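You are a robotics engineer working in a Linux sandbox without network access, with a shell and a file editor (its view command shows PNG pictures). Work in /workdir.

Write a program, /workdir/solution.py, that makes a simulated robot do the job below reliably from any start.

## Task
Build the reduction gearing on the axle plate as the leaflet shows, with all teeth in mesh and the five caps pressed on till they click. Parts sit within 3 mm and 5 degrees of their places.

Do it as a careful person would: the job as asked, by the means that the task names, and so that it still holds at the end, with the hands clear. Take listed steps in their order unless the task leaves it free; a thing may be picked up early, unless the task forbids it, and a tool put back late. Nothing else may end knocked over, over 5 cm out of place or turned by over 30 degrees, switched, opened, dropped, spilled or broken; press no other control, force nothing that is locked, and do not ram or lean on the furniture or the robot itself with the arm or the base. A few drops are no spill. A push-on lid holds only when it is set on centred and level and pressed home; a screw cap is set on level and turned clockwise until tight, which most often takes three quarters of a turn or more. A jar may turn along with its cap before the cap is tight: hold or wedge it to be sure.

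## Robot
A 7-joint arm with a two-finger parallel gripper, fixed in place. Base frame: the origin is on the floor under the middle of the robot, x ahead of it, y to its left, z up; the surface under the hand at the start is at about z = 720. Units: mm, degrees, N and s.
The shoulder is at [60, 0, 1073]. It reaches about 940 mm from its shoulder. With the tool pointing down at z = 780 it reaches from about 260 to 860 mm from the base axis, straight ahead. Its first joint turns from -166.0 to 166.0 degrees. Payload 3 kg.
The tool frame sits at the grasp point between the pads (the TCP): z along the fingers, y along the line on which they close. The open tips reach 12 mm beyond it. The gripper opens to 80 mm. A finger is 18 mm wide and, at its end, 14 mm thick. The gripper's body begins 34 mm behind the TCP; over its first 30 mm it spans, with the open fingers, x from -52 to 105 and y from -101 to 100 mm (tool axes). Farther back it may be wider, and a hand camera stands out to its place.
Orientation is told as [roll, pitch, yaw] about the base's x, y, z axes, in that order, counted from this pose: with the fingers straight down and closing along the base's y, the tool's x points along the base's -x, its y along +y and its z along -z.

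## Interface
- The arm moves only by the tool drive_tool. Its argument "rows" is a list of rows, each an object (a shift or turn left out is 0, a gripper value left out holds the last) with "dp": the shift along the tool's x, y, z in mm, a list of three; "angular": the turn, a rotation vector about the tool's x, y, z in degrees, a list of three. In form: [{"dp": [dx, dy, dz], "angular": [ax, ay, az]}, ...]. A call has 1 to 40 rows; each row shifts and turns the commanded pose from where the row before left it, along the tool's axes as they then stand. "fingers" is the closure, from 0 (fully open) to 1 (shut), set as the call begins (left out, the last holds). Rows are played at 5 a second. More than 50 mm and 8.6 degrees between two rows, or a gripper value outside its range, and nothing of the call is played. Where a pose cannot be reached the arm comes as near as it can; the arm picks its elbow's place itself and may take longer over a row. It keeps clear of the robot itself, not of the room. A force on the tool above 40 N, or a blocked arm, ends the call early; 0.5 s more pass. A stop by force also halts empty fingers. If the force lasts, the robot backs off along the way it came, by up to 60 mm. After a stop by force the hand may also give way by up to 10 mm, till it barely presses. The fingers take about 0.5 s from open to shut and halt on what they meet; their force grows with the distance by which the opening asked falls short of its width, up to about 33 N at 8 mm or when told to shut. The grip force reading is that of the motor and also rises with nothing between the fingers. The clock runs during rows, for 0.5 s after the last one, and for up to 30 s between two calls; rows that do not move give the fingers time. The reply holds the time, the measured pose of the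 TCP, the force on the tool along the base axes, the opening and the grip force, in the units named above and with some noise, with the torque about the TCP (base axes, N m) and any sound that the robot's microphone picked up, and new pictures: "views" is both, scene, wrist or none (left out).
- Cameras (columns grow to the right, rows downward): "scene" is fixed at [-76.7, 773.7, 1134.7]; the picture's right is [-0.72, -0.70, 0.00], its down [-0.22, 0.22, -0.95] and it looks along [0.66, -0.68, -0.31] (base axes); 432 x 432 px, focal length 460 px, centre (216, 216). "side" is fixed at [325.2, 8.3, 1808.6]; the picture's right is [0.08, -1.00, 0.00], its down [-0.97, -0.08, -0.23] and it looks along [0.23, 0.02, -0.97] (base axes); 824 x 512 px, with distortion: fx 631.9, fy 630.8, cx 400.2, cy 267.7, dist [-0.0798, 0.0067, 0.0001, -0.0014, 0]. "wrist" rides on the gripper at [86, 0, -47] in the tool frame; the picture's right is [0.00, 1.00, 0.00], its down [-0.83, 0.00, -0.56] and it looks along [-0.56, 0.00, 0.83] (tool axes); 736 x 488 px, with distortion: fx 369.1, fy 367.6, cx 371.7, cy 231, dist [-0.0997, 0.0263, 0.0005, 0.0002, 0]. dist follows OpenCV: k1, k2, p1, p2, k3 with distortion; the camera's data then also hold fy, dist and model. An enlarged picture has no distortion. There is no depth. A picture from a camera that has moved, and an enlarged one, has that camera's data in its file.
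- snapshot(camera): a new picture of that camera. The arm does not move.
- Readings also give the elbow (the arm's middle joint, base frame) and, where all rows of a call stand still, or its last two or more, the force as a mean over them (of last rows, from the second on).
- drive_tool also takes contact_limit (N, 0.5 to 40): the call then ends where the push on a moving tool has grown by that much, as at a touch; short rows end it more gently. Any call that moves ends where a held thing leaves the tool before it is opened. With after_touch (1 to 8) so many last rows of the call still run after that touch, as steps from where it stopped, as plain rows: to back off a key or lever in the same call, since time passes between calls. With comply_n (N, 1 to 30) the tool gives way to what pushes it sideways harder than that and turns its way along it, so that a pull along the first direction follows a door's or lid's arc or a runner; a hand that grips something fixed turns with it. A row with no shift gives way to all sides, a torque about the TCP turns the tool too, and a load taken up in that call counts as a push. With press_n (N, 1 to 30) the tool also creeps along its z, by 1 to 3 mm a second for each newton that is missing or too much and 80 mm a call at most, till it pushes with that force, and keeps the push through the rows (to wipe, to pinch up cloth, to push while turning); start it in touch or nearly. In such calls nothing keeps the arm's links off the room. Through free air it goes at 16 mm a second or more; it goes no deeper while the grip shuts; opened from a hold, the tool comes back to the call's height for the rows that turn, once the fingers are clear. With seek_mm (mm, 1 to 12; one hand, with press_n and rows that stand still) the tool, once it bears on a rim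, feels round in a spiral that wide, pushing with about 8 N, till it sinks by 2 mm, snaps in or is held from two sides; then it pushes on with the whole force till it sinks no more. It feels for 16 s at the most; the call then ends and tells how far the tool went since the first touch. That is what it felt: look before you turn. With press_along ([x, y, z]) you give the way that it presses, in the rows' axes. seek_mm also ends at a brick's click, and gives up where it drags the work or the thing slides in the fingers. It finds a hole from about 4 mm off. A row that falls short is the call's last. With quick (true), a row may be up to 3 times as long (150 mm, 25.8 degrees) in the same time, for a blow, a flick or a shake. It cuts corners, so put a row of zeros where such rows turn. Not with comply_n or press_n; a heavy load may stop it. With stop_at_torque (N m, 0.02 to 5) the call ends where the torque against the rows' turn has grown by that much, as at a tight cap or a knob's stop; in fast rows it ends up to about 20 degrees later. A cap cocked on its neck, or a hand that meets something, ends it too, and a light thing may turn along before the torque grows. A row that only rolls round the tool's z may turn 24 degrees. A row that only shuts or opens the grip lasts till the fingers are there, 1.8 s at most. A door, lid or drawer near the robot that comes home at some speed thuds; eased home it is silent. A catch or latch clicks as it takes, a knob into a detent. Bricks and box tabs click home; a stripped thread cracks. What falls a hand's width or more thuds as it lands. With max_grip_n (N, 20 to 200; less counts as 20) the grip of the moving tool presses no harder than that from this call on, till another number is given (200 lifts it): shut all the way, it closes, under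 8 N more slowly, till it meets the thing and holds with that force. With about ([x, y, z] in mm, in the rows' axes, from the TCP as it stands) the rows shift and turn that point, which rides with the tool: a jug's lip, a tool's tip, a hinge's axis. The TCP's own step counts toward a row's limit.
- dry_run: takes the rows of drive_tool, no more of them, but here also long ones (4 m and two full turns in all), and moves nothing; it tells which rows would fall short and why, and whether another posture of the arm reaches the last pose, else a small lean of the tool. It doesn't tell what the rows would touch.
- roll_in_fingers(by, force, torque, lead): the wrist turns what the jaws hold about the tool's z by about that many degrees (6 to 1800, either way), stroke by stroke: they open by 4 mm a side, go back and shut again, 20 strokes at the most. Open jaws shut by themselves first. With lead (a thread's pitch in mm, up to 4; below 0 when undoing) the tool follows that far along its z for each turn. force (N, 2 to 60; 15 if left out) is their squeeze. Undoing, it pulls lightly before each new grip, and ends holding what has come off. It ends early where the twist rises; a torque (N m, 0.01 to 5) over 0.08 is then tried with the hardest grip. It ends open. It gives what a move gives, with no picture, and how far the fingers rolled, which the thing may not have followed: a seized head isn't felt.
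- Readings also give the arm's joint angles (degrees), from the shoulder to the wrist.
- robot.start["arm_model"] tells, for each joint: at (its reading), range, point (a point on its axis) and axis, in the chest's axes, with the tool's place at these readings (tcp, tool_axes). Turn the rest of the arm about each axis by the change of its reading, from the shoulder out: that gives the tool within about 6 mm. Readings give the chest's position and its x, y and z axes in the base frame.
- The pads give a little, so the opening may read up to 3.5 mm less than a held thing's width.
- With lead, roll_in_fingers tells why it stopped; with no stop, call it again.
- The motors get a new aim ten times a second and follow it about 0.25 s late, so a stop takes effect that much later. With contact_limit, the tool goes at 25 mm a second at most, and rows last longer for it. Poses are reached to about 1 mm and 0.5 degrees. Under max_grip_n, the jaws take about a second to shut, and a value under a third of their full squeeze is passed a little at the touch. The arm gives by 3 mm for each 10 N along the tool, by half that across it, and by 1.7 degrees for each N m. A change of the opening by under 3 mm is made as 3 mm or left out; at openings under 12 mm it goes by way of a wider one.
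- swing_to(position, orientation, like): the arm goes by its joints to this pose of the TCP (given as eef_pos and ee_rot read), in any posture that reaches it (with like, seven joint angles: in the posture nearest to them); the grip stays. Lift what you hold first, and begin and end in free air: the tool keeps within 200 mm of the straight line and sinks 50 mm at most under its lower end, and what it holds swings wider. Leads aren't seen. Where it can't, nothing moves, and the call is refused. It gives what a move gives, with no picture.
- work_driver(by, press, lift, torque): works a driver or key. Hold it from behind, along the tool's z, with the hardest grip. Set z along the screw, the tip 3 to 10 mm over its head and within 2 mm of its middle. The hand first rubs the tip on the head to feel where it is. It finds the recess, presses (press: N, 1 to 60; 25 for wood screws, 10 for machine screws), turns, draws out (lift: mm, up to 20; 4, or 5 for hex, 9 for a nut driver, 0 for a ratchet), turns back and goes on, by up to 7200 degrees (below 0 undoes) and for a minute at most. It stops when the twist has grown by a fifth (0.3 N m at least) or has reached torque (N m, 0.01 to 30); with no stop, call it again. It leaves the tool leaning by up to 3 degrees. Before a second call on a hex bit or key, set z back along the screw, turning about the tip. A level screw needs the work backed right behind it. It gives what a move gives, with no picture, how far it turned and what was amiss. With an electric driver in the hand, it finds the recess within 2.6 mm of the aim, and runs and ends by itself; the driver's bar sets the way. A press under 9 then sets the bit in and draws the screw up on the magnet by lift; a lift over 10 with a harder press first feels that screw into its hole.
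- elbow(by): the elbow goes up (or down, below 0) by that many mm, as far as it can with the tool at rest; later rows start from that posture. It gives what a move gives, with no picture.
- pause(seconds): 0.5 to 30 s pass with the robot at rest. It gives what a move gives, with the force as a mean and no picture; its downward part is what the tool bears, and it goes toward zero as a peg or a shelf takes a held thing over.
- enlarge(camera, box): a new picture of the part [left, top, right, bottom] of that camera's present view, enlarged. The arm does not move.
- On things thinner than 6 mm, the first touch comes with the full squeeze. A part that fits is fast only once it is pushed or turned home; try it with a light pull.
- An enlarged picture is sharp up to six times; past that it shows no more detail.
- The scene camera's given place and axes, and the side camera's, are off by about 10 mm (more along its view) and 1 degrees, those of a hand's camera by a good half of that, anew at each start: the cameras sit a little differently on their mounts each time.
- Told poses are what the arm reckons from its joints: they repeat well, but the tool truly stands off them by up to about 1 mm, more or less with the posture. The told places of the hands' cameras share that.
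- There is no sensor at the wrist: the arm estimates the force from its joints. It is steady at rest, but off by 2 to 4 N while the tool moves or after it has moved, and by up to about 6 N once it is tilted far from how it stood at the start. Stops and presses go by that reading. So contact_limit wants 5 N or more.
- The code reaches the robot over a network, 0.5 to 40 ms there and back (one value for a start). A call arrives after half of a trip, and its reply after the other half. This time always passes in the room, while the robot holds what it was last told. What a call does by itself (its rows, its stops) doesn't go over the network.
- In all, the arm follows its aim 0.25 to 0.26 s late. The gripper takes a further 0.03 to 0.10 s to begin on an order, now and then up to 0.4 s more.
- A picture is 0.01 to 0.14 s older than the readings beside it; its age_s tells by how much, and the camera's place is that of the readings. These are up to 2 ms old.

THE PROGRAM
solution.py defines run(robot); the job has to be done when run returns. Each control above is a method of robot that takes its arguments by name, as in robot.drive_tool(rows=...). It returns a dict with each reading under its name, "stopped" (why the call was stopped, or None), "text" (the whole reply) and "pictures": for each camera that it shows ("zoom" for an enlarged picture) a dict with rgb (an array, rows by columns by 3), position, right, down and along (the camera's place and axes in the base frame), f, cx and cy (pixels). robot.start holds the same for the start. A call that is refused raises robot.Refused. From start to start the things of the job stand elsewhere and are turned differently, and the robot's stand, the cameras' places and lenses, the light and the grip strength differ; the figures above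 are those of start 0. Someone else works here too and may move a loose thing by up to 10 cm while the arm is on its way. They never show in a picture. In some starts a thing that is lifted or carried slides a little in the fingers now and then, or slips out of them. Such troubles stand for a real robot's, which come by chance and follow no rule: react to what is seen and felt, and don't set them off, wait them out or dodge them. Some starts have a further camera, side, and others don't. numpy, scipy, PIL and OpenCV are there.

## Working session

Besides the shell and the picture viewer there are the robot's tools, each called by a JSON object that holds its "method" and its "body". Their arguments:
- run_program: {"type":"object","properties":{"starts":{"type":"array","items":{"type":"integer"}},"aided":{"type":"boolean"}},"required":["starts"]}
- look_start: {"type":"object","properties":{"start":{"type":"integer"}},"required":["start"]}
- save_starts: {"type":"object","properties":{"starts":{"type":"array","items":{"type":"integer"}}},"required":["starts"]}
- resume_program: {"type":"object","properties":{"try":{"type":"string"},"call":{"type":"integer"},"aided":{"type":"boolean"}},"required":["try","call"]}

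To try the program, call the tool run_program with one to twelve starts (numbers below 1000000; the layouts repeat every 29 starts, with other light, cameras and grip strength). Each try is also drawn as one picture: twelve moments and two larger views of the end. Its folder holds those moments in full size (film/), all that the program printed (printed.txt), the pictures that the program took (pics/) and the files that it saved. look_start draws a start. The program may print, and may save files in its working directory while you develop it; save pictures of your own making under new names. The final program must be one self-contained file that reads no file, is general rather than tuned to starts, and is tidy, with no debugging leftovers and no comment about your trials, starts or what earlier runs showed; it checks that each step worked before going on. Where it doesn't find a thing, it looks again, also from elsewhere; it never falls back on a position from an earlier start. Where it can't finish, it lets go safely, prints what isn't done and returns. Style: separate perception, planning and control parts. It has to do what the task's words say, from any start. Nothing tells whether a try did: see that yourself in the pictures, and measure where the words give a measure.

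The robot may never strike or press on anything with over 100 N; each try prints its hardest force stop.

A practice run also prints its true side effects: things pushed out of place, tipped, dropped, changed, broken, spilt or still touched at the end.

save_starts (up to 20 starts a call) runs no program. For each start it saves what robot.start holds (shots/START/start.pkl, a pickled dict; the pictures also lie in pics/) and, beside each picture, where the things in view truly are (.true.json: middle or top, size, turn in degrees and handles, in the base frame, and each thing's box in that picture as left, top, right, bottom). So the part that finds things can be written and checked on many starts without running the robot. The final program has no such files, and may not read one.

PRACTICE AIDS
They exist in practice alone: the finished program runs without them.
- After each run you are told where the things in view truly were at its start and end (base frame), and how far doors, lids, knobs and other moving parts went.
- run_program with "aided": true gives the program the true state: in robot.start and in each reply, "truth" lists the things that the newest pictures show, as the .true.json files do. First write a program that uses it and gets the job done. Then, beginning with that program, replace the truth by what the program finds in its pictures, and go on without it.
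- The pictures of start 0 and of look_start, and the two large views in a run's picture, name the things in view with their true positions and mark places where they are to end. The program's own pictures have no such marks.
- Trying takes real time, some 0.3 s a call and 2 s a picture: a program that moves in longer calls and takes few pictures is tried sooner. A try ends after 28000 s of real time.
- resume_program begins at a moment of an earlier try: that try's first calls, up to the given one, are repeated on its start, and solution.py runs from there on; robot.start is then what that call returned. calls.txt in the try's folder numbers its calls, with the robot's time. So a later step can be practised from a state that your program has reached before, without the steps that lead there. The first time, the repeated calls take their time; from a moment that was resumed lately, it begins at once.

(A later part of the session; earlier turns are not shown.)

```bash
cd /workdir && wc -l src/*.py && cat src/a_geometry.py src/b_models.py
```

```text
  240 src/a_geometry.py
  202 src/b_models.py
  335 src/c_vision.py
  350 src/d_finding.py
  340 src/e_planning.py
  117 src/f_control.py
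  370 src/g_job.py
 1954 total
"""Builds the reduction gearing on the axle plate with the hand camera alone.

Parts of this file: geometry and models, perception, planning, control, and the job itself.
Units are mm, degrees and N. A pose is a 4 x 4 matrix; a part's own frame has its origin on
the bore's axis at the part's underside, with z up the bore.
"""
from dataclasses import dataclass, field, replace
from functools import cached_property
from itertools import combinations, product

import cv2
import numpy as np
from scipy import ndimage
from scipy.optimize import least_squares
from scipy.spatial import ConvexHull, KDTree
from scipy.spatial.transform import Rotation

# ======================================================================================
# Geometry and models
# ======================================================================================

TABLE_Z = 720.0
UP = np.array([0.0, 0.0, 1.0])
TOOL_DOWN = np.diag([-1.0, 1.0, -1.0, 1.0])


def shift(x=0.0, y=0.0, z=0.0):
    pose = np.eye(4)
    pose[:3, 3] = x, y, z
    return pose


def turn(x=0.0, y=0.0, z=0.0):
    """The rotation by a rotation vector in degrees."""
    pose = np.eye(4)
    pose[:3, :3] = cv2.Rodrigues(np.radians([x, y, z]))[0]
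    return pose


def nudge(six):
    return shift(*six[:3]) @ turn(*six[3:6])


def inverse(pose):
    back = np.eye(4)
    back[:3, :3] = pose[:3, :3].T
    back[:3, 3] = -pose[:3, :3].T @ pose[:3, 3]
    return back


def apply(pose, points):
    return np.asarray(points, float) @ pose[:3, :3].T + pose[:3, 3]


def place_of(pose):
    return pose[:3, 3].copy()


def mean_pose(poses):
    mean = np.mean(poses, axis=0)
    left, _, right = np.linalg.svd(mean[:3, :3])
    mean[:3, :3] = left @ right
    return mean


def bearing(vector):
    return float(np.degrees(np.arctan2(vector[1], vector[0])))


def yaw_of(pose):
    return bearing(pose[:3, 1]) - 90.0


def tilt_of(pose):
    return float(np.degrees(np.arccos(np.clip(pose[2, 2], -1, 1))))


def wrap(angle, period=360.0):
    return (angle + period / 2) % period - period / 2


def flat_distance(a, b):
    return float(np.hypot(a[0] - b[0], a[1] - b[1]))


def thinned(points, step):
    return points[np.unique(np.rint(points / step), axis=0, return_index=True)[1]]


def circle(radius, count=48):
    angles = np.arange(count) * 2 * np.pi / count
    return radius * np.c_[np.cos(angles), np.sin(angles)]


def subdivide(corners, step):
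    """The closed polygon with further corners set in, at most a step apart."""
    corners = np.asarray(corners, float)
    return np.vstack([np.linspace(a, b, int(np.ceil(np.linalg.norm(b - a) / step)), endpoint=False)
                      for a, b in zip(corners, np.roll(corners, -1, axis=0))])


def rectangle(length, width, step):
    return subdivide(np.array([(1, 1), (-1, 1), (-1, -1), (1, -1)]) * (length / 2, width / 2), step)


def toothed(teeth):
    """The outline of a module 2 gear that has a tooth on its x axis."""
    flank = [(teeth - 2.62, 1.62), (teeth - 0.7, 1.56), (teeth + 0.6, 1.24), (teeth + 1.93, 0.53)]
    tooth = [(r, -half / r) for r, half in flank] + [(r, half / r) for r, half in flank[::-1]]
    polar = np.array([(r, a + 2 * np.pi * k / teeth) for k in range(teeth) for r, a in tooth])
    return polar[:, :1] * np.c_[np.cos(polar[:, 1]), np.sin(polar[:, 1])]


def convex_pieces(outline):
    """Corner numbers of the convex pieces of an outline: itself, or a gear's core and teeth."""
    numbers = np.arange(len(outline))
    outline = outline.astype(np.float32)
    if cv2.contourArea(outline) > 0.98 * cv2.contourArea(cv2.convexHull(outline)):
        return [numbers]
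    teeth = numbers.reshape(-1, 8)
    return list(teeth) + [teeth[:, [0, -1]].ravel()]


def rim(outline, z, centre=(0.0, 0.0)):
    """Edge samples (point and direction, six numbers a row) along a level outline."""
    along = np.roll(outline, -1, axis=0) - outline
    level = np.zeros((len(outline), 1))
    return np.hstack([outline + along / 2 + centre, level + z,
                      along / np.linalg.norm(along, axis=1, keepdims=True), level])


class Prism:
    """An upright solid whose outline is star-shaped about its centre.

    A tinted one has its part's colour; one that isn't sharp stands for a rounding and shows only in silhouette.
    """

    def __init__(self, outline, low, high, centre=(0.0, 0.0), tinted=True, sharp=True):
        self.outline, self.low, self.high, self.centre = outline, low, high, np.array(centre, float)
        self.tinted, self.sharp = tinted, sharp
        fine = subdivide(outline, 0.4)
        self.radii = np.interp(np.linspace(-np.pi, np.pi, 1441), np.arctan2(fine[:, 1], fine[:, 0]),
                               np.hypot(*fine.T), period=2 * np.pi)
        self.radius = float(self.radii.max())
        self.round = self.radii.min() > 0.95 * self.radius
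        self.rims = np.vstack([rim(outline, z, centre) for z in (low, high)])
        self.corners = np.vstack([np.c_[outline + centre, np.full(len(outline), z)] for z in (low, high)])
        self.pieces = [np.r_[piece, piece + len(outline)] for piece in convex_pieces(outline)]

    def contains(self, points, skin=0.08):
        x, y, z = points[..., 0] - self.centre[0], points[..., 1] - self.centre[1], points[..., 2]
        inside = (z > self.low + skin) & (z < self.high - skin) & (x * x + y * y < self.radius ** 2)
        x, y = x[inside], y[inside]
        index = np.rint((np.arctan2(y, x) + np.pi) * 720 / np.pi).astype(int)
        inside[inside] = np.hypot(x, y) < self.radii[index] - skin
        return inside

    def flanks(self, eye):
        """Edge samples on the two lines along which a round prism turns away from the eye."""
        towards = eye[:2] - self.centre
        distance = np.linalg.norm(towards)
        if not (self.round and self.sharp) or distance <= self.radius:
            return np.zeros((0, 6))
        angles = np.arctan2(towards[1], towards[0]) + np.arccos(self.radius / distance) * np.array([-1, 1])
        feet = self.centre + self.radius * np.c_[np.cos(angles), np.sin(angles)]
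        heights = np.arange(self.low + 1.0, self.high - 0.5, 1.5)
        return np.array([(*foot, z, 0, 0, 1) for foot in feet for z in heights]).reshape(-1, 6)

    def surface(self):
        """Points on its wall and, unless it is wide enough to count as a floor, on its faces."""
        wall = subdivide(self.outline, 2.0)
        rings = [(1.0, z) for z in np.linspace(self.high, self.low, int((self.high - self.low) / 2.5) + 2)]
        if self.radius < 50:
            rings += product(np.arange(0, 1, 2.5 / self.radius), (self.high, self.low))
        return np.vstack([np.c_[wall * size + self.centre, np.full(len(wall), z)] for size, z in rings])


class Shape:
    """A rigid thing made of prisms, with further edges (marks) such as the mouth of a bore."""

    SIGHT_STEPS = np.r_[np.arange(0.3, 12, 0.5), np.arange(12, 90, 2.0)]

    def __init__(self, prisms, marks=()):
        self.prisms = prisms
        self.fixed_edges = np.vstack([prism.rims for prism in prisms if prism.sharp] + list(marks))
        self.soft_edges = np.vstack([np.zeros((0, 6))] + [prism.rims for prism in prisms if not prism.sharp])
        corners = self.fixed_edges[:, :3]
        self.middle = (corners.min(axis=0) + corners.max(axis=0)) / 2
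        self.radius = float(np.linalg.norm(corners - self.middle, axis=1).max())

    @cached_property
    def surface(self):
        return thinned(np.vstack([prism.surface() for prism in self.prisms]), 2.0)

    @cached_property
    def centre_of_mass(self):
        volumes = [cv2.contourArea(prism.outline.astype(np.float32)) * (prism.high - prism.low) for prism in self.prisms]
        return np.average([prism.corners.mean(axis=0) for prism in self.prisms], axis=0, weights=volumes)

    @cached_property
    def rests(self):
        """The directions that can point down while it rests on a level floor."""
        faces = ConvexHull(np.vstack([prism.corners for prism in self.prisms]) - self.centre_of_mass).equations
        feet = -faces[:, :3] * faces[:, 3:]
        return thinned(faces[(feet @ faces[:, :3].T + faces[:, 3]).max(axis=1) < 1e-3, :3], 0.05)

    def hides(self, points, eye):
        """Which of the points this shape hides from the eye."""
        sight = eye - points
        sight /= np.linalg.norm(sight, axis=1, keepdims=True)
        near = np.linalg.norm(np.cross(self.middle - points, sight), axis=1) < self.radius + 3
        trail = points[near, None] + sight[near, None] * self.SIGHT_STEPS[:, None]
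        hidden = np.zeros(len(points), bool)
        for prism in self.prisms:
            hidden[near] |= prism.contains(trail).any(axis=1)
        return hidden

    def edges_seen_from(self, eye):
        soft = self.soft_edges[:, :3]
        silhouette = self.soft_edges[~self.hides(soft, 2 * soft - eye)]
        edges = np.vstack([self.fixed_edges, silhouette] + [prism.flanks(eye) for prism in self.prisms])
        return edges[~self.hides(edges[:, :3], eye)]


class Group:
    """Shapes, each with its pose, that are fitted as one. Screens only hide them."""

    def __init__(self, members, screens=(), middle=None):
        self.members, self.screens = list(members), list(screens)
        self.middle = apply(members[0][1], members[0][0].middle) if middle is None else middle

    def edges_seen_from(self, eye):
        edges = []
        for shape, pose in self.members:
            own = shape.edges_seen_from(apply(inverse(pose), eye))
            edges.append(np.hstack([apply(pose, own[:, :3]), own[:, 3:] @ pose[:3, :3].T]))
        edges = np.vstack(edges)
        for shape, pose in self.members + self.screens:
            edges = edges[~shape.hides(apply(inverse(pose), edges[:, :3]), apply(inverse(pose), eye))]
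        return edges
from a_geometry import *  # BUILD


@dataclass(frozen=True, eq=False)
class Waist:
    """A stretch along the z axis of a frame in a part, on which the pads can close along the listed directions."""
    low: float
    high: float
    width: float
    directions: range = range(0, 360, 10)
    frame: np.ndarray = field(default_factory=shift)


def faces(radius, length):
    """The waist that a cylinder offers between its two ends."""
    return Waist(2 - radius, radius - 2, length, range(90, 360, 180), shift(z=length / 2) @ turn(x=90))


@dataclass(frozen=True, eq=False)
class Kind:
    """A sort of part. It is mounted by its first waist; period is the turn after which it looks the same."""
    name: str
    tint: str
    shape: Shape
    height: float
    waists: tuple
    teeth: int = 0
    period: float = 0.0
    reversible: bool = False

    @property
    def lump(self):
        """About how many cells the lump has as which it shows from afar."""
        return 0.15 * len(self.shape.surface) ** 1.25


PINION_TEETH = 12


def spacer_kind(name, length):
    shape = Shape([Prism(circle(8), 0.6, length - 0.6), Prism(circle(7.4), 0, length)],
                  [rim(circle(4.2, 24), z) for z in (0, length)])
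    return Kind(f"{name} spacer", "yellow", shape, length, (Waist(0, length, 16), faces(8, length)), reversible=True)


def gear_kind(tint, teeth):
    shape = Shape([Prism(toothed(teeth), 0, 6), Prism(toothed(PINION_TEETH), 6, 15)],
                  [rim(circle(3.2, 24), z) for z in (0, 15)])
    waists = (Waist(6, 15, 27.3, range(15, 360, 30)), Waist(0, 6, 2 * teeth + 3.8))
    return Kind(f"{tint} gear", tint, shape, 15, waists, teeth, 360 / np.gcd(teeth, PINION_TEETH))


def crank_kind():
    ends = np.vstack([circle(9, 28) + (16, 0), circle(7, 24) - (16, 0)]).astype(np.float32)
    lever = subdivide(cv2.convexHull(ends)[:, 0], 2.2)
    shape = Shape([Prism(toothed(PINION_TEETH), 0, 9), Prism(circle(8), 9, 33), Prism(lever, 33, 39, (-16, 0)),
                   Prism(circle(6, 24), 42, 56, (-32, 0), tinted=False),
                   Prism(circle(4, 12), 39, 58, (-32, 0), tinted=False, sharp=False)],
                  [rim(circle(3.2, 24), z) for z in (0, 39)])
    waists = (Waist(22, 39, 18, range(90, 360, 180)), Waist(42, 56, 12, frame=shift(-32)), Waist(9, 33, 16))
    return Kind("hand crank", "black", shape, 39, waists, PINION_TEETH, 360)


def cap_kind():
    shape = Shape([Prism(circle(7.5), 0, 11.6), Prism(circle(6.2), 11.6, 12.7, sharp=False),
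                   Prism(circle(4, 24), 12.7, 13.6, sharp=False)], [rim(circle(3.2, 24), 0), rim(circle(7.5), 8.3)])
    return Kind("axle cap", "black", shape, 14, (Waist(0, 12, 15), faces(7.5, 14)))


SHORT, MEDIUM, LONG, EXTRA_LONG = (spacer_kind(*entry) for entry in
                                   (("short", 10), ("medium", 18), ("long", 26), ("extra long", 34)))
GEARS = [gear_kind(*entry) for entry in (("red", 20), ("yellow", 22), ("green", 24), ("blue", 26))]
CRANK, CAP = crank_kind(), cap_kind()
KINDS = [SHORT, MEDIUM, LONG, EXTRA_LONG, *GEARS, CRANK, CAP]

# The leaflet's steps: which part goes on which axle.
STEPS = ([(kind, axle) for axle, kind in enumerate((SHORT, SHORT, MEDIUM, LONG, EXTRA_LONG))]
         + [(kind, axle) for axle, kind in enumerate(GEARS, start=1)] + [(CRANK, 0)]
         + [(CAP, axle) for axle in range(5)])

# Plate, board and leaflet have their origins on the table: under the middle, or at the middle of the foot.
PLATE_SIZE, BOARD_SIZE = (220, 110, 12), (208, 108, 6)
AXLE_TIPS = np.array([(-52, -7, 72), (-22.55, 6.74, 48), (8.72, -7.85, 56), (41.8, 7.58, 64), (76.7, -8.69, 72)])
FIRST_SEAT, CAP_DEPTH = 13.0, 9.0
PEGS = list(product((-75, -5, 65), (-30, 26)))
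LEAFLET_SIZE, LEAFLET_SLOPE = (323, 420), 55.0

SLAB = Shape([Prism(rectangle(*PLATE_SIZE[:2], 4), 0, PLATE_SIZE[2])])
AXLES = Shape([Prism(circle(3, 16), PLATE_SIZE[2], z - 1.5, (x, y)) for x, y, z in AXLE_TIPS]
              + [Prism(circle(1.8, 16), z - 1.5, z, (x, y), sharp=False) for x, y, z in AXLE_TIPS],
              [rim(circle(1.8, 12), z, (x, y)) for x, y, z in AXLE_TIPS])
BOARD = Shape([Prism(rectangle(*BOARD_SIZE[:2], 4), 0, BOARD_SIZE[2])])
BOARD_PEGS = Shape([Prism(circle(2.7, 12), 6, 30 if peg == PEGS[-1] else 16, peg) for peg in PEGS])
SHEET = Shape([Prism(rectangle(*LEAFLET_SIZE, 8), -0.3, 0, (LEAFLET_SIZE[0] / 2, 0))])

# The hand behind the fingers, as boxes (lowest and highest corner) in the tool's frame.
HAND_BOXES = np.array([[(-22, -101, -100), (22, 101, -34)], [(-52, -45, -100), (0, 45, -44)],
                       [(0, -25, -100), (98, 25, -51)], [(0, -25, -105), (111, 25, -68)],
                       [(-52, -52, -270), (52, 52, -100)]], float)
PAD_HALF_WIDTH, PAD_BACK, PAD_TIP, FULL_OPENING = 9.0, -6.5, 12.0, 80.0


def finger_boxes(opening):
    """The two fingers as boxes in the tool's frame."""
    finger = np.array([[(-9, 0, PAD_BACK), (9, 14, PAD_TIP)], [(-10, 4, -14), (10, 20, PAD_BACK)],
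                       [(-11, 8, -35), (11, 27, -14)]]) + (0, opening / 2, 0)
    return np.vstack([finger, np.sort(finger * (1, -1, 1), axis=1)])


def grown(boxes, margin):
    return boxes + np.multiply([[-1], [1]], margin)


def box_corners(boxes):
    return boxes[:, list(product((0, 1), repeat=3)), (0, 1, 2)]


def leaving_distance(boxes, points, directions):
    """How far each point has to go along its direction to have all boxes behind it."""
    steps = 1 / (directions + 1e-9)
    farthest = np.full(len(points), -np.inf)
    for low, high in boxes:
        first, second = ((low - points) * steps).T, ((high - points) * steps).T
        enter, leave = np.maximum.reduce(np.minimum(first, second)), np.minimum.reduce(np.maximum(first, second))
        farthest = np.where(enter < leave, np.maximum(farthest, leave), farthest)
    return farthest


@dataclass(eq=False)
class Part:
    kind: Kind
    pose: np.ndarray

    @property
    def middle(self):
        return apply(self.pose, self.kind.shape.middle)

    @property
    def points(self):
        return apply(self.pose, self.kind.shape.surface)


@dataclass(eq=False)
class Blob:
    """A lump of one colour that is not yet known as a part."""
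    tint: str
    points: np.ndarray

    @property
    def middle(self):
        return self.points.mean(axis=0)


@dataclass
class World:
    """Where things are. The poses of mounted parts, listed for each axle, are in the plate's frame."""
    plate: np.ndarray = None
    board: np.ndarray = None
    leaflet: np.ndarray = None
    loose: list = field(default_factory=list)
    blobs: list = field(default_factory=list)
    stacks: list = field(default_factory=lambda: [[] for _ in AXLE_TIPS])

    def assembly(self):
        """The shapes on the plate, with their poses in its frame."""
        return [(SLAB, np.eye(4)), (AXLES, np.eye(4))] + [(part.kind.shape, part.pose)
                                                           for stack in self.stacks for part in stack]

    def mounted(self):
        return [Part(part.kind, self.plate @ part.pose) for stack in self.stacks for part in stack]

    def furniture(self):
        """The shapes that aren't parts, with their poses."""
        things = [(SLAB, self.plate), (AXLES, self.plate), (BOARD, self.board), (BOARD_PEGS, self.board)]
        if self.leaflet is not None:
            things.append((SHEET, self.leaflet @ turn(y=-LEAFLET_SLOPE)))
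        return [(shape, pose) for shape, pose in things if pose is not None]

    def obstacles(self, without=None):
        """Points on all that stands up from the floors, and along the floors' edges."""
        return np.vstack([np.zeros((0, 3))] + [apply(pose, shape.surface) for shape, pose in self.furniture()]
                         + [thing.points for thing in self.loose + self.blobs + self.mounted() if thing is not without])

    def floor(self, points, margin=0.0):
        """The height of the table, the board, the plate or the leaflet under each point."""
        height = np.zeros(np.shape(points)[:-1])
        for pose, size in ((self.board, BOARD_SIZE), (self.plate, PLATE_SIZE)):
            if pose is not None:
                local = np.abs(apply(inverse(pose), points))
                over = (local[..., 0] < size[0] / 2 + margin) & (local[..., 1] < size[1] / 2 + margin)
                height = np.maximum(height, over * size[2])
        if self.leaflet is not None:
            local = apply(inverse(self.leaflet), points)
            over = np.abs(local[..., 1]) < LEAFLET_SIZE[1] / 2 + margin
            height = np.maximum(height, over * (local[..., 0] + margin) * np.tan(np.radians(LEAFLET_SLOPE)))
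        return TABLE_Z + height

    def seat(self, kind, axle):
        """The pose in the plate's frame at which the next part on this axle is home."""
        x, y, tip = AXLE_TIPS[axle]
        stacked = FIRST_SEAT + sum(part.kind.height for part in self.stacks[axle])
        return shift(x, y, tip - CAP_DEPTH if kind is CAP else stacked)
```

```bash
cd /workdir && cat src/e_planning.py src/f_control.py
```

```text
from d_finding import *  # BUILD


# ======================================================================================
# Planning
# ======================================================================================

CLEAR_Z = TABLE_Z + 92.0


def attitude(heading, lean=0.0):
    """The tool pointing down with its camera looking along the heading, then leant towards that heading."""
    return turn(z=heading) @ turn(y=-lean) @ TOOL_DOWN


def raised(pose, height):
    return shift(z=height) @ pose


class Kinematics:
    """The arm's joints, as the robot describes them."""

    STRAIGHTEST_ELBOW = 31.0

    def __init__(self, start):
        model = start["arm_model"]
        chest, tool = shift(*start["chest position"]), shift(*model["tcp"])
        chest[:3, :3], tool[:3, :3] = np.transpose(start["chest axes"]), np.transpose(model["tool_axes"])
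        self.at, self.tool = np.array(model["at"]), mean_pose([chest @ tool])
        self.points, self.axes = apply(chest, model["point"]), np.array(model["axis"]) @ chest[:3, :3].T
        self.shoulder = self.points[1]
        self.low, self.high = (np.array(model["range"]) + (8, -8)).T
        self.low[3] = self.STRAIGHTEST_ELBOW

    def forward(self, angles):
        """The tool's pose, and a point on each joint's axis and that axis."""
        motion, points, axes = np.eye(4), [], []
        for point, axis, change in zip(self.points, self.axes, angles - self.at):
            points.append(apply(motion, point))
            axes.append(motion[:3, :3] @ axis)
            motion = motion @ shift(*point) @ turn(*axis * change) @ shift(*-point)
        return motion @ self.tool, np.array(points), np.array(axes)

    def azimuth(self, point):
        return bearing(point - self.shoulder)

    def may_reach(self, tool):
        """A quick test of the distance from the shoulder to the wrist."""
        x, y, z = apply(inverse(tool), self.shoulder)
        return np.hypot(np.hypot(x, y) - 88, z + 207) < 718.3

    def posture(self, tool):
        """Joint angles, with the elbow up, that give this pose; None if there are none."""
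        if not self.may_reach(tool):
            return None
        azimuth = self.azimuth(place_of(tool))
        roll = wrap(azimuth - yaw_of(tool) + 45) - 45
        angles = np.array([azimuth, 30, 0, 110, 0, 40, roll])
        freedom = np.array([1, 1, 0.15, 1, 1, 1, 1])
        for _ in range(60):
            pose, points, axes = self.forward(angles)
            twist = cv2.Rodrigues(tool[:3, :3] @ pose[:3, :3].T)[0].ravel()
            error = np.r_[place_of(tool) - place_of(pose), 200 * twist]
            if np.linalg.norm(error) < 0.5:
                return angles
            slopes = np.hstack([np.cross(axes, place_of(pose) - points), 200 * axes]).T * freedom
            step = np.degrees(freedom * (slopes.T @ np.linalg.solve(slopes @ slopes.T + 20 * np.eye(6), error)))
            angles = (angles + step / max(1.0, np.abs(step).max() / 15)).clip(self.low, self.high)
        return None


@dataclass(eq=False)
class Grasp:
    """A way to hold a part: its pose in the tool's frame, and whether it can go on its axle so."""
    kind: Kind
    waist: Waist
    grip: np.ndarray
    opening: float
    direct: bool

    @property
    def points(self):
        return apply(self.grip, self.kind.shape.surface)


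def way_out(tool):
    """The direction nearest to up in which open fingers slide off what lies between them."""
    direction = UP - tool[:3, 1] * tool[2, 1]
    return direction / np.linalg.norm(direction)


def hand_boxes(openings, margin):
    fingers = [grown(finger_boxes(opening), (margin, margin, min(margin, 1.0))) for opening in openings]
    return np.vstack(fingers + [grown(HAND_BOXES, margin + 1.5)])


def pad_contact(waist, grip):
    """The length over which a waist lies well within the pads."""
    heights = np.arange(waist.low + 0.25, waist.high, 0.5)
    x, _, z = apply(grip @ waist.frame, np.outer(heights, UP)).T
    depth = np.minimum.reduce([PAD_HALF_WIDTH - np.abs(x), PAD_TIP - z, z - PAD_BACK])
    return float((depth / 3).clip(0, 1).sum() / 2)


def meshing_spin(place, teeth, mate, mate_teeth):
    """A spin at which teeth at this place fall into the gaps of the mate, whose pose is given."""
    towards = bearing(place - place_of(mate))
    return towards + 180 - (180 - (towards - yaw_of(mate)) * mate_teeth) / teeth


def best_release(grasp):
    """The lean at which a held part is best let go on the table: its cost, the lean and the tool's height."""
    leans = np.arange(-88, 60, 2.0)
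    down = np.c_[np.sin(np.radians(leans)), 0 * leans, np.cos(np.radians(leans))]
    part = (grasp.points @ down.T).max(axis=0)
    hand = (box_corners(hand_boxes([grasp.opening], 1.0)).reshape(-1, 3) @ down.T).max(axis=0)
    drop, rise = (hand - part).clip(0), -down @ grasp.grip[:3, 2]
    tilt = np.degrees(np.arccos((np.abs(rise) if grasp.kind.reversible else rise).clip(-1, 1)))
    shape = grasp.kind.shape
    unsteady = tilt / np.degrees(np.arctan2(shape.prisms[0].radius, shape.centre_of_mass[2]))
    on_its_side = 40 + np.abs(tilt - 90) / 3
    cost = np.where(unsteady < 0.93, 14 * unsteady ** 2, on_its_side) + drop * (0.3 + 0.08 * drop) + 0.01 * np.abs(leans)
    best = np.argmin(cost)
    return cost[best], leans[best], max(part[best], hand[best])


class Planner:
    """Chooses poses and ways for the hand that the arm reaches and that keep it clear of things."""

    def __init__(self, kinematics, world, lens):
        self.kinematics, self.world, self.lens = kinematics, world, lens

    def obstacles_near(self, point, without=None):
        points = self.world.obstacles(without)
        distances = np.linalg.norm(points[:, :2] - point[:2], axis=1)
        return np.vstack([points[distances < 65], thinned(points[(distances >= 65) & (distances < 330)], 5.0)])

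    def lift_over_floor(self, tool, boxes):
        corners = apply(tool, box_corners(boxes).reshape(-1, 3))
        return float((self.world.floor(corners, 1.0) - corners[:, 2]).max())

    @staticmethod
    def lift_over_points(tool, boxes, points):
        """How far the hand has to be drawn out from this pose to have a free way from there on."""
        sinking = -tool[:3, :3].T @ way_out(tool)
        return float(leaving_distance(boxes, apply(inverse(tool), points), sinking).max(initial=-np.inf))

    def lift_for_travel(self, tool, held=None):
        """How far this pose lies under the height at which hand and part pass over everything."""
        corners = box_corners(hand_boxes([FULL_OPENING], 0)).reshape(-1, 3)
        corners = apply(tool, corners if held is None else np.vstack([corners, held.points]))
        return float((np.maximum(self.world.floor(corners, 14.0), CLEAR_Z) - corners[:, 2]).max())

    def above(self, tool, held=None):
        return raised(tool, max(0.0, self.lift_for_travel(tool, held)))

    def posture(self, tool, obstacles):
        """The arm's posture at this pose if its wrist and forearm are clear there, else None."""
        angles = self.kinematics.posture(tool)
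        if angles is None:
            return None
        joints = self.kinematics.forward(angles)[1]
        for centre in np.linspace(joints[5], joints[3], 9)[:4]:
            gap = np.linalg.norm(obstacles - centre, axis=1).min(initial=np.inf)
            if min(gap, centre[2] - self.world.floor(centre, 50)) < 72:
                return None
        return angles

    def route(self, angles, start, goal, held):
        """Poses from start to goal along the joints' own way, raised where that dips or nears the leaflet."""
        ends = np.array([angles, self.kinematics.posture(goal)], float)
        count = int(np.abs(ends[1] - ends[0]).max() / 6) + 2
        poses = [start, *(self.kinematics.forward(between)[0] for between in np.linspace(*ends, count)[1:-1]), goal]
        lifts = ndimage.maximum_filter1d([max(0.0, self.lift_for_travel(pose, held)) for pose in poses], 3)
        return [raised(pose, lift) for pose, lift in zip(poses, lifts)] + [goal]

    def survey_poses(self, offset):
        """Poses high over the table from which every place in reach shows at least twice."""
        poses = []
        for ring, (radius, lean) in enumerate(((340, -20), (500, -14), (600, 10))):
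            azimuths = np.array([-42, -14, 14, 42]) + offset
            for azimuth in azimuths[::-1] if ring % 2 == 0 else azimuths:
                poses.append(shift(*self.kinematics.shoulder[:2], TABLE_Z + 310) @ turn(z=azimuth)
                             @ shift(radius) @ attitude(-0.4 * azimuth, lean))
        return poses

    def look_pose(self, point, heading, lean, distance=180.0, aside=0.0):
        """The nearest pose at travelling height from which the camera looks at the point like this, or None."""
        for further in range(0, 140, 10):
            sight = apply(self.lens.mount, (aside, 0, distance + further))
            tool = shift(*point) @ attitude(heading, lean) @ shift(*-sight)
            if self.lift_for_travel(tool) <= 0 and self.kinematics.may_reach(tool):
                return tool
        return None

    def calibration_poses(self, point):
        azimuth, obstacles = self.kinematics.azimuth(point), self.obstacles_near(point)
        stands = ((-90, 0, 200, 0), (0, 0, 200, -110), (0, 0, 200, 110), (0, 18, 230, 0), (0, -15, 320, 0),
                  (90, 0, 200, 0), (180, 0, 200, -90), (180, 0, 200, 90), (180, -30, 200, 0))
        poses = [self.look_pose(point, azimuth + heading, *rest) for heading, *rest in stands]
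        return [pose for pose in poses if pose is not None and self.posture(pose, obstacles) is not None]

    def next_look(self, thing, earlier):
        """A pose from which the thing shows free of others, and from another side than in the earlier views."""
        point = thing.middle
        azimuth, obstacles = self.kinematics.azimuth(point), self.obstacles_near(point, thing)
        radius = np.percentile(np.linalg.norm(thing.points - point, axis=1), 95) + 5
        options = []
        for heading, lean in product(range(-100, 200, 20), (-20, 0, 16, 28)):
            tool = self.look_pose(point, azimuth + heading, lean)
            if tool is not None:
                sight = (tool @ self.lens.mount)[:3, 2]
                crowd = (np.linalg.norm(np.cross(obstacles - point, sight), axis=1) < radius).sum()
                sameness = sum(max(0.0, sight @ view.camera[:3, 2] - 0.72) for view in earlier)
                options.append((np.log1p(crowd) + 25 * sameness + 0.02 * abs(lean) + 0.004 * abs(heading), tool))
        options.sort(key=lambda option: option[0])
        return next((tool for _, tool in options if self.posture(tool, obstacles) is not None), None)

    def spins(self, kind, axle):
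        """The spins in the plate's frame with which a part may go on its axle."""
        place = AXLE_TIPS[axle]
        if not kind.teeth:
            return np.arange(0, 360, 10.0)
        if kind is CRANK:
            wheel = self.world.stacks[axle + 1][-1]
            return [wrap(meshing_spin(place, kind.teeth, wheel.pose, wheel.kind.teeth), 360 / kind.teeth)]
        driver = self.world.seat(CRANK, 0) if axle == 1 else self.world.stacks[axle - 1][-1].pose
        return meshing_spin(place, kind.teeth, driver, PINION_TEETH) + np.arange(kind.teeth) * 360 / kind.teeth

    def mounting(self, grasp, axle):
        """The held part's home in the plate's frame, spun so that the hand has room and a view; or None."""
        tip = apply(self.world.plate, AXLE_TIPS[axle])
        obstacles, openings = self.obstacles_near(tip), (grasp.waist.width, grasp.waist.width + 9)
        beside = obstacles[np.linalg.norm(obstacles[:, :2] - tip[:2], axis=1) > 4]
        options = []
        for spin in self.spins(grasp.kind, axle):
            home = self.world.seat(grasp.kind, axle) @ turn(z=spin)
            tool = self.lowest_on_axle(self.world.plate @ home @ inverse(grasp.grip), axle)
            margin = next((margin for margin in (5, 3, 1.2)
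                           if self.lift_over_points(tool, hand_boxes(openings, margin), beside) < 0.8), None)
            if margin is not None:
                sight = place_of(raised(tool, 25) @ self.lens.mount) - tip
                in_sight = np.linalg.norm(np.cross(beside - tip, sight), axis=1) < 7 * np.linalg.norm(sight)
                hidden = (in_sight & (beside[:, 2] > tip[2])).sum()
                askew = abs(wrap(yaw_of(tool) - yaw_of(self.world.plate), 180))
                twisted = abs(wrap(yaw_of(tool) - self.kinematics.azimuth(tip) - 45))
                options.append((8 / margin + 0.4 * np.log1p(hidden) + askew / 40 + (twisted / 130) ** 6, home, tool))
        options.sort(key=lambda option: option[0])
        return next((home for _, home, tool in options if self.workable(tool, obstacles, grasp)), None)

    def lowest_on_axle(self, tool, axle):
        """The pose, raised if the hand's body would meet the axle's tip."""
        lowest = apply(self.world.plate, AXLE_TIPS[axle])[2] + HAND_BOXES[0, 1, 2] + 3.5
        return raised(tool, max(0.0, lowest - tool[2, 3]))

    def workable(self, tool, obstacles, held):
        return all(self.posture(pose, obstacles) is not None for pose in (tool, self.above(tool, held)))

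    @staticmethod
    def hand_attitudes(part, direct):
        """The ways to set the hand about a waist of the part, each with the least that it costs."""
        ways = []
        for waist in part.kind.waists[:1] if direct else part.kind.waists:
            middle = waist.frame @ shift(z=max(waist.high - 8, (waist.low + waist.high) / 2))
            for direction, pitch in product(waist.directions, [0] if direct else range(-180, 180, 4)):
                tool = part.pose @ middle @ attitude(direction - 90, pitch) @ shift(z=-(PAD_BACK + PAD_TIP) / 2)
                lean, roll = 180 - tilt_of(tool), np.degrees(np.arcsin(abs(tool[2, 1]) * 0.9999))
                if lean < 56 and roll < 32:
                    ways.append((0.04 * lean + 0.12 * roll, waist, tool))
        return sorted(ways, key=lambda way: way[0])

    def grasps_along(self, part, waist, centred, direct, obstacles):
        """The grasps, with their costs, that this attitude of the hand allows as deep as it can go."""
        out = way_out(centred)
        for offset in [0] if direct else range(-12, 13, 3):
            start = shift(*np.cross(out, centred[:3, 1]) * offset) @ centred
            if not self.kinematics.may_reach(raised(start, 10)):
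                continue
            closed = hand_boxes([waist.width + 2.5], 0.6)
            own = self.lift_over_points(start, closed, part.points) if part.kind.teeth else 0.0
            for gap, margin, tightness in ((9, 4, 0), (6, 2.5, 1), (3.5, 1.2, 3)):
                openings = (waist.width, waist.width + 2 * gap)
                floor = self.lift_over_floor(start, hand_boxes(openings, 1.0)) / out[2]
                lift = max(0.0, own, floor, self.lift_over_points(start, hand_boxes(openings, margin), obstacles))
                grasp = Grasp(part.kind, waist, inverse(shift(*out * lift) @ start) @ part.pose, openings[1], direct)
                contact = pad_contact(waist, grasp.grip)
                if contact > (4.5 if direct else 2.5):
                    yield tightness + 40 / contact + 0.03 * abs(offset), grasp
                if lift <= max(0.0, own, floor):
                    break

    def grasp(self, part, axle, failed=()):
        """The best grasp that mounts the part or, failing that, lets it be set down in a better way; or None.

        Without an axle it is only to be set down. Attitudes of the hand near the failed ones count as worse.
        """
        obstacles = self.obstacles_near(part.middle, part)
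        azimuth = self.kinematics.azimuth(part.middle)
        for direct in (False,) if axle is None else (True, False):
            best, least = None, np.inf
            for base, waist, centred in self.hand_attitudes(part, direct):
                if base + 3 > least:
                    break
                base += 0.3 * (wrap(yaw_of(centred) - azimuth - 20) / 100) ** 2
                base += 3 * sum(np.trace(centred[:3, :3].T @ other[:3, :3]) > 2.8 for other in failed)
                if base + 3 > least:
                    continue
                for cost, grasp in self.grasps_along(part, waist, centred, direct, obstacles):
                    cost += base + (0 if direct else best_release(grasp)[0])
                    if (cost < least and self.workable(part.pose @ inverse(grasp.grip), obstacles, grasp)
                            and not (direct and part.kind is CRANK and self.mounting(grasp, axle) is None)):
                        best, least = grasp, cost
            if best is not None:
                print("  grasp", direct, round(least, 1), best.opening, best.grip[:3, 3].round(1), round(180 - tilt_of(best.grip)), round(pad_contact(best.waist, best.grip), 1))  # DEBUG
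                return best
        return None

    def neighbours(self, parts):
        """The other loose parts that stand near enough to these to be in the hand's way, nearest first."""
        distances = {other: min(flat_distance(other.middle, part.middle) for part in parts)
                     for other in self.world.loose if other not in parts}
        return sorted((other for other in distances if distances[other] < 125), key=distances.get)

    def setting_down(self, grasp, origin):
        """The tool's pose at which to let the held part go on a free spot of the table, or None."""
        _, lean, height = best_release(grasp)
        taken = KDTree(self.world.obstacles()[:, :2])
        spots = [self.kinematics.shoulder * (1, 1, 0) + apply(turn(z=azimuth), (radius, 0, TABLE_Z))
                 for radius, azimuth in product(range(380, 700, 25), range(-30, 48, 3))]
        spots = [spot for spot in spots if self.world.floor(spot, 45) == TABLE_Z]
        spots.sort(key=lambda spot: flat_distance(spot, origin) / 10 + abs(flat_distance(spot, self.kinematics.shoulder) - 540) / 8
                   - min(taken.query(spot[:2])[0], 110))
        boxes = hand_boxes([grasp.opening], 8)
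        for spot in spots[:40]:
            obstacles = self.obstacles_near(spot)
            for heading in (0, 30, -30, 60, -60, 90, -90, 120, 150, 180):
                tool = shift(*spot + UP * height) @ attitude(self.kinematics.azimuth(spot) + heading, lean)
                if self.lift_over_points(tool, boxes, obstacles) < 0 and self.workable(tool, obstacles, grasp):
                    return tool
        return None
from e_planning import *  # BUILD


# ======================================================================================
# Control
# ======================================================================================


class Setback(Exception):
    """A step didn't go as planned; it may be tried again after a new look."""


class Arm:
    """Moves the hand, keeps track of the commanded pose and of what is held, and takes pictures."""

    TOUCH_N = 6.0

    def __init__(self, robot):
        self.robot, self.held, self.sounds = robot, None, []
        self.note(robot.start)
        self.aim = self.tool.copy()
        self.whole_picture = robot.snapshot(camera="wrist")["pictures"]["wrist"]
        self.lens = Lens(self.whole_picture, self.tool)

    def note(self, reply):
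        self.tool = shift(*reply["eef_pos"])
        self.tool[:3, :3] = Rotation.from_euler("xyz", reply["ee_rot"], degrees=True).as_matrix() @ TOOL_DOWN[:3, :3]
        self.force, self.opening = np.array(reply["wrist_force"]), reply["grip_width"]
        self.angles = np.array(reply["joint angles"])
        if "heard" in reply:
            self.sounds.append(str(reply["heard"]))
        if self.held is not None and self.opening < self.held.waist.width - 4.5:
            name, self.held = self.held.kind.name, None
            raise Setback(f"the {name} is no longer between the fingers")

    def follow(self, poses, step=40.0, rest=0, **options):
        """Goes through the poses in straight lines and rests for some rows; tells whether it got there unstopped."""
        path = [self.aim]
        for goal in poses:
            start = path[-1]
            twist = Rotation.from_matrix(start[:3, :3].T @ goal[:3, :3]).as_rotvec(degrees=True)
            way = place_of(goal) - place_of(start)
            count = int(np.ceil(max(np.linalg.norm(way) / step, np.linalg.norm(twist) / min(8.0, step)) - 1e-6))
            path += [shift(*way * k / count) @ start @ turn(*twist * k / count) for k in range(1, count + 1)]
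        path += [path[-1]] * max(rest, len(path) == 1)
        for first in range(0, len(path) - 1, 40):
            stretch = path[first:first + 41]
            steps = [inverse(a) @ b for a, b in zip(stretch, stretch[1:])]
            reply = self.robot.drive_tool(rows=[
                {"dp": place_of(row).tolist(), "angular": Rotation.from_matrix(row[:3, :3]).as_rotvec(degrees=True).tolist()}
                for row in steps], **options)
            self.aim = self.reached(stretch, np.array(reply["eef_pos"])) if reply["stopped"] else stretch[-1]
            self.note(reply)
            if reply["stopped"]:
                return False
        return True

    @staticmethod
    def reached(path, place):
        """The pose on the path up to which the tool got."""
        fine = np.vstack([np.linspace(a, b, 40) for a, b in zip(path, path[1:])])
        return mean_pose([fine[np.argmin(np.linalg.norm(fine[:, :3, 3] - place, axis=1))]])

    def move(self, *poses, step=40.0, rest=0):
        if not self.follow(poses, step, rest):
            raise Setback("the hand was stopped on its way")

    def feel_towards(self, pose, step=2.0):
        """Goes slowly towards the pose till something is touched; tells whether it got there."""
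        for _ in range(3):
            before = place_of(self.tool)
            if self.follow([pose], step, rest=1, contact_limit=self.TOUCH_N):
                return True
            if np.linalg.norm(place_of(self.tool) - before) < 0.6:
                break
        return False

    def swing(self, pose, angles):
        """Takes this pose in this posture, which also sets the commanded pose anew."""
        orientation = Rotation.from_matrix((pose @ TOOL_DOWN)[:3, :3]).as_euler("xyz", degrees=True)
        try:
            reply = self.robot.swing_to(position=place_of(pose).tolist(), orientation=orientation.tolist(), like=angles.tolist())
        except self.robot.Refused as refusal:
            self.aim = self.tool.copy()
            raise Setback(f"the arm can't take a pose: {refusal}") from refusal
        self.aim = pose
        self.note(reply)
        if reply["stopped"]:
            self.aim = self.tool.copy()
            raise Setback("the arm was stopped in a swing")

    def open_to(self, opening):
        self.held = None
        self.follow([], rest=2, fingers=float(np.clip(1 - opening / FULL_OPENING, 0, 1)))

    def shut(self):
        self.follow([], rest=3, fingers=1.0)

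    def wait(self, seconds):
        self.note(self.robot.pause(seconds=seconds))

    def view_of(self, picture, enlarged):
        hand = finger_boxes(self.opening)
        if self.held is not None and not enlarged:
            hand = np.vstack([hand, [[self.held.points.min(axis=0), self.held.points.max(axis=0)]]])
        return View(picture, self.lens.tool_pose(picture, self.tool), hand, self.lens, enlarged)

    def snapshot(self):
        return self.view_of(self.robot.snapshot(camera="wrist")["pictures"]["wrist"], False)

    def zoom(self, point, height):
        """An enlarged picture that is so many mm high at this point."""
        whole = View(self.whole_picture, self.tool, finger_boxes(self.opening), self.lens)
        size = np.minimum(whole.size, whole.size * max(height * whole.scale_at(point) / whole.size[1], 1 / 6))
        corner = (whole.project(point) - size / 2).clip(0, whole.size - size)
        reply = self.robot.enlarge(camera="wrist", box=[int(round(edge)) for edge in (*corner, *corner + size)])
        return self.view_of(reply["pictures"]["zoom"], True)
```

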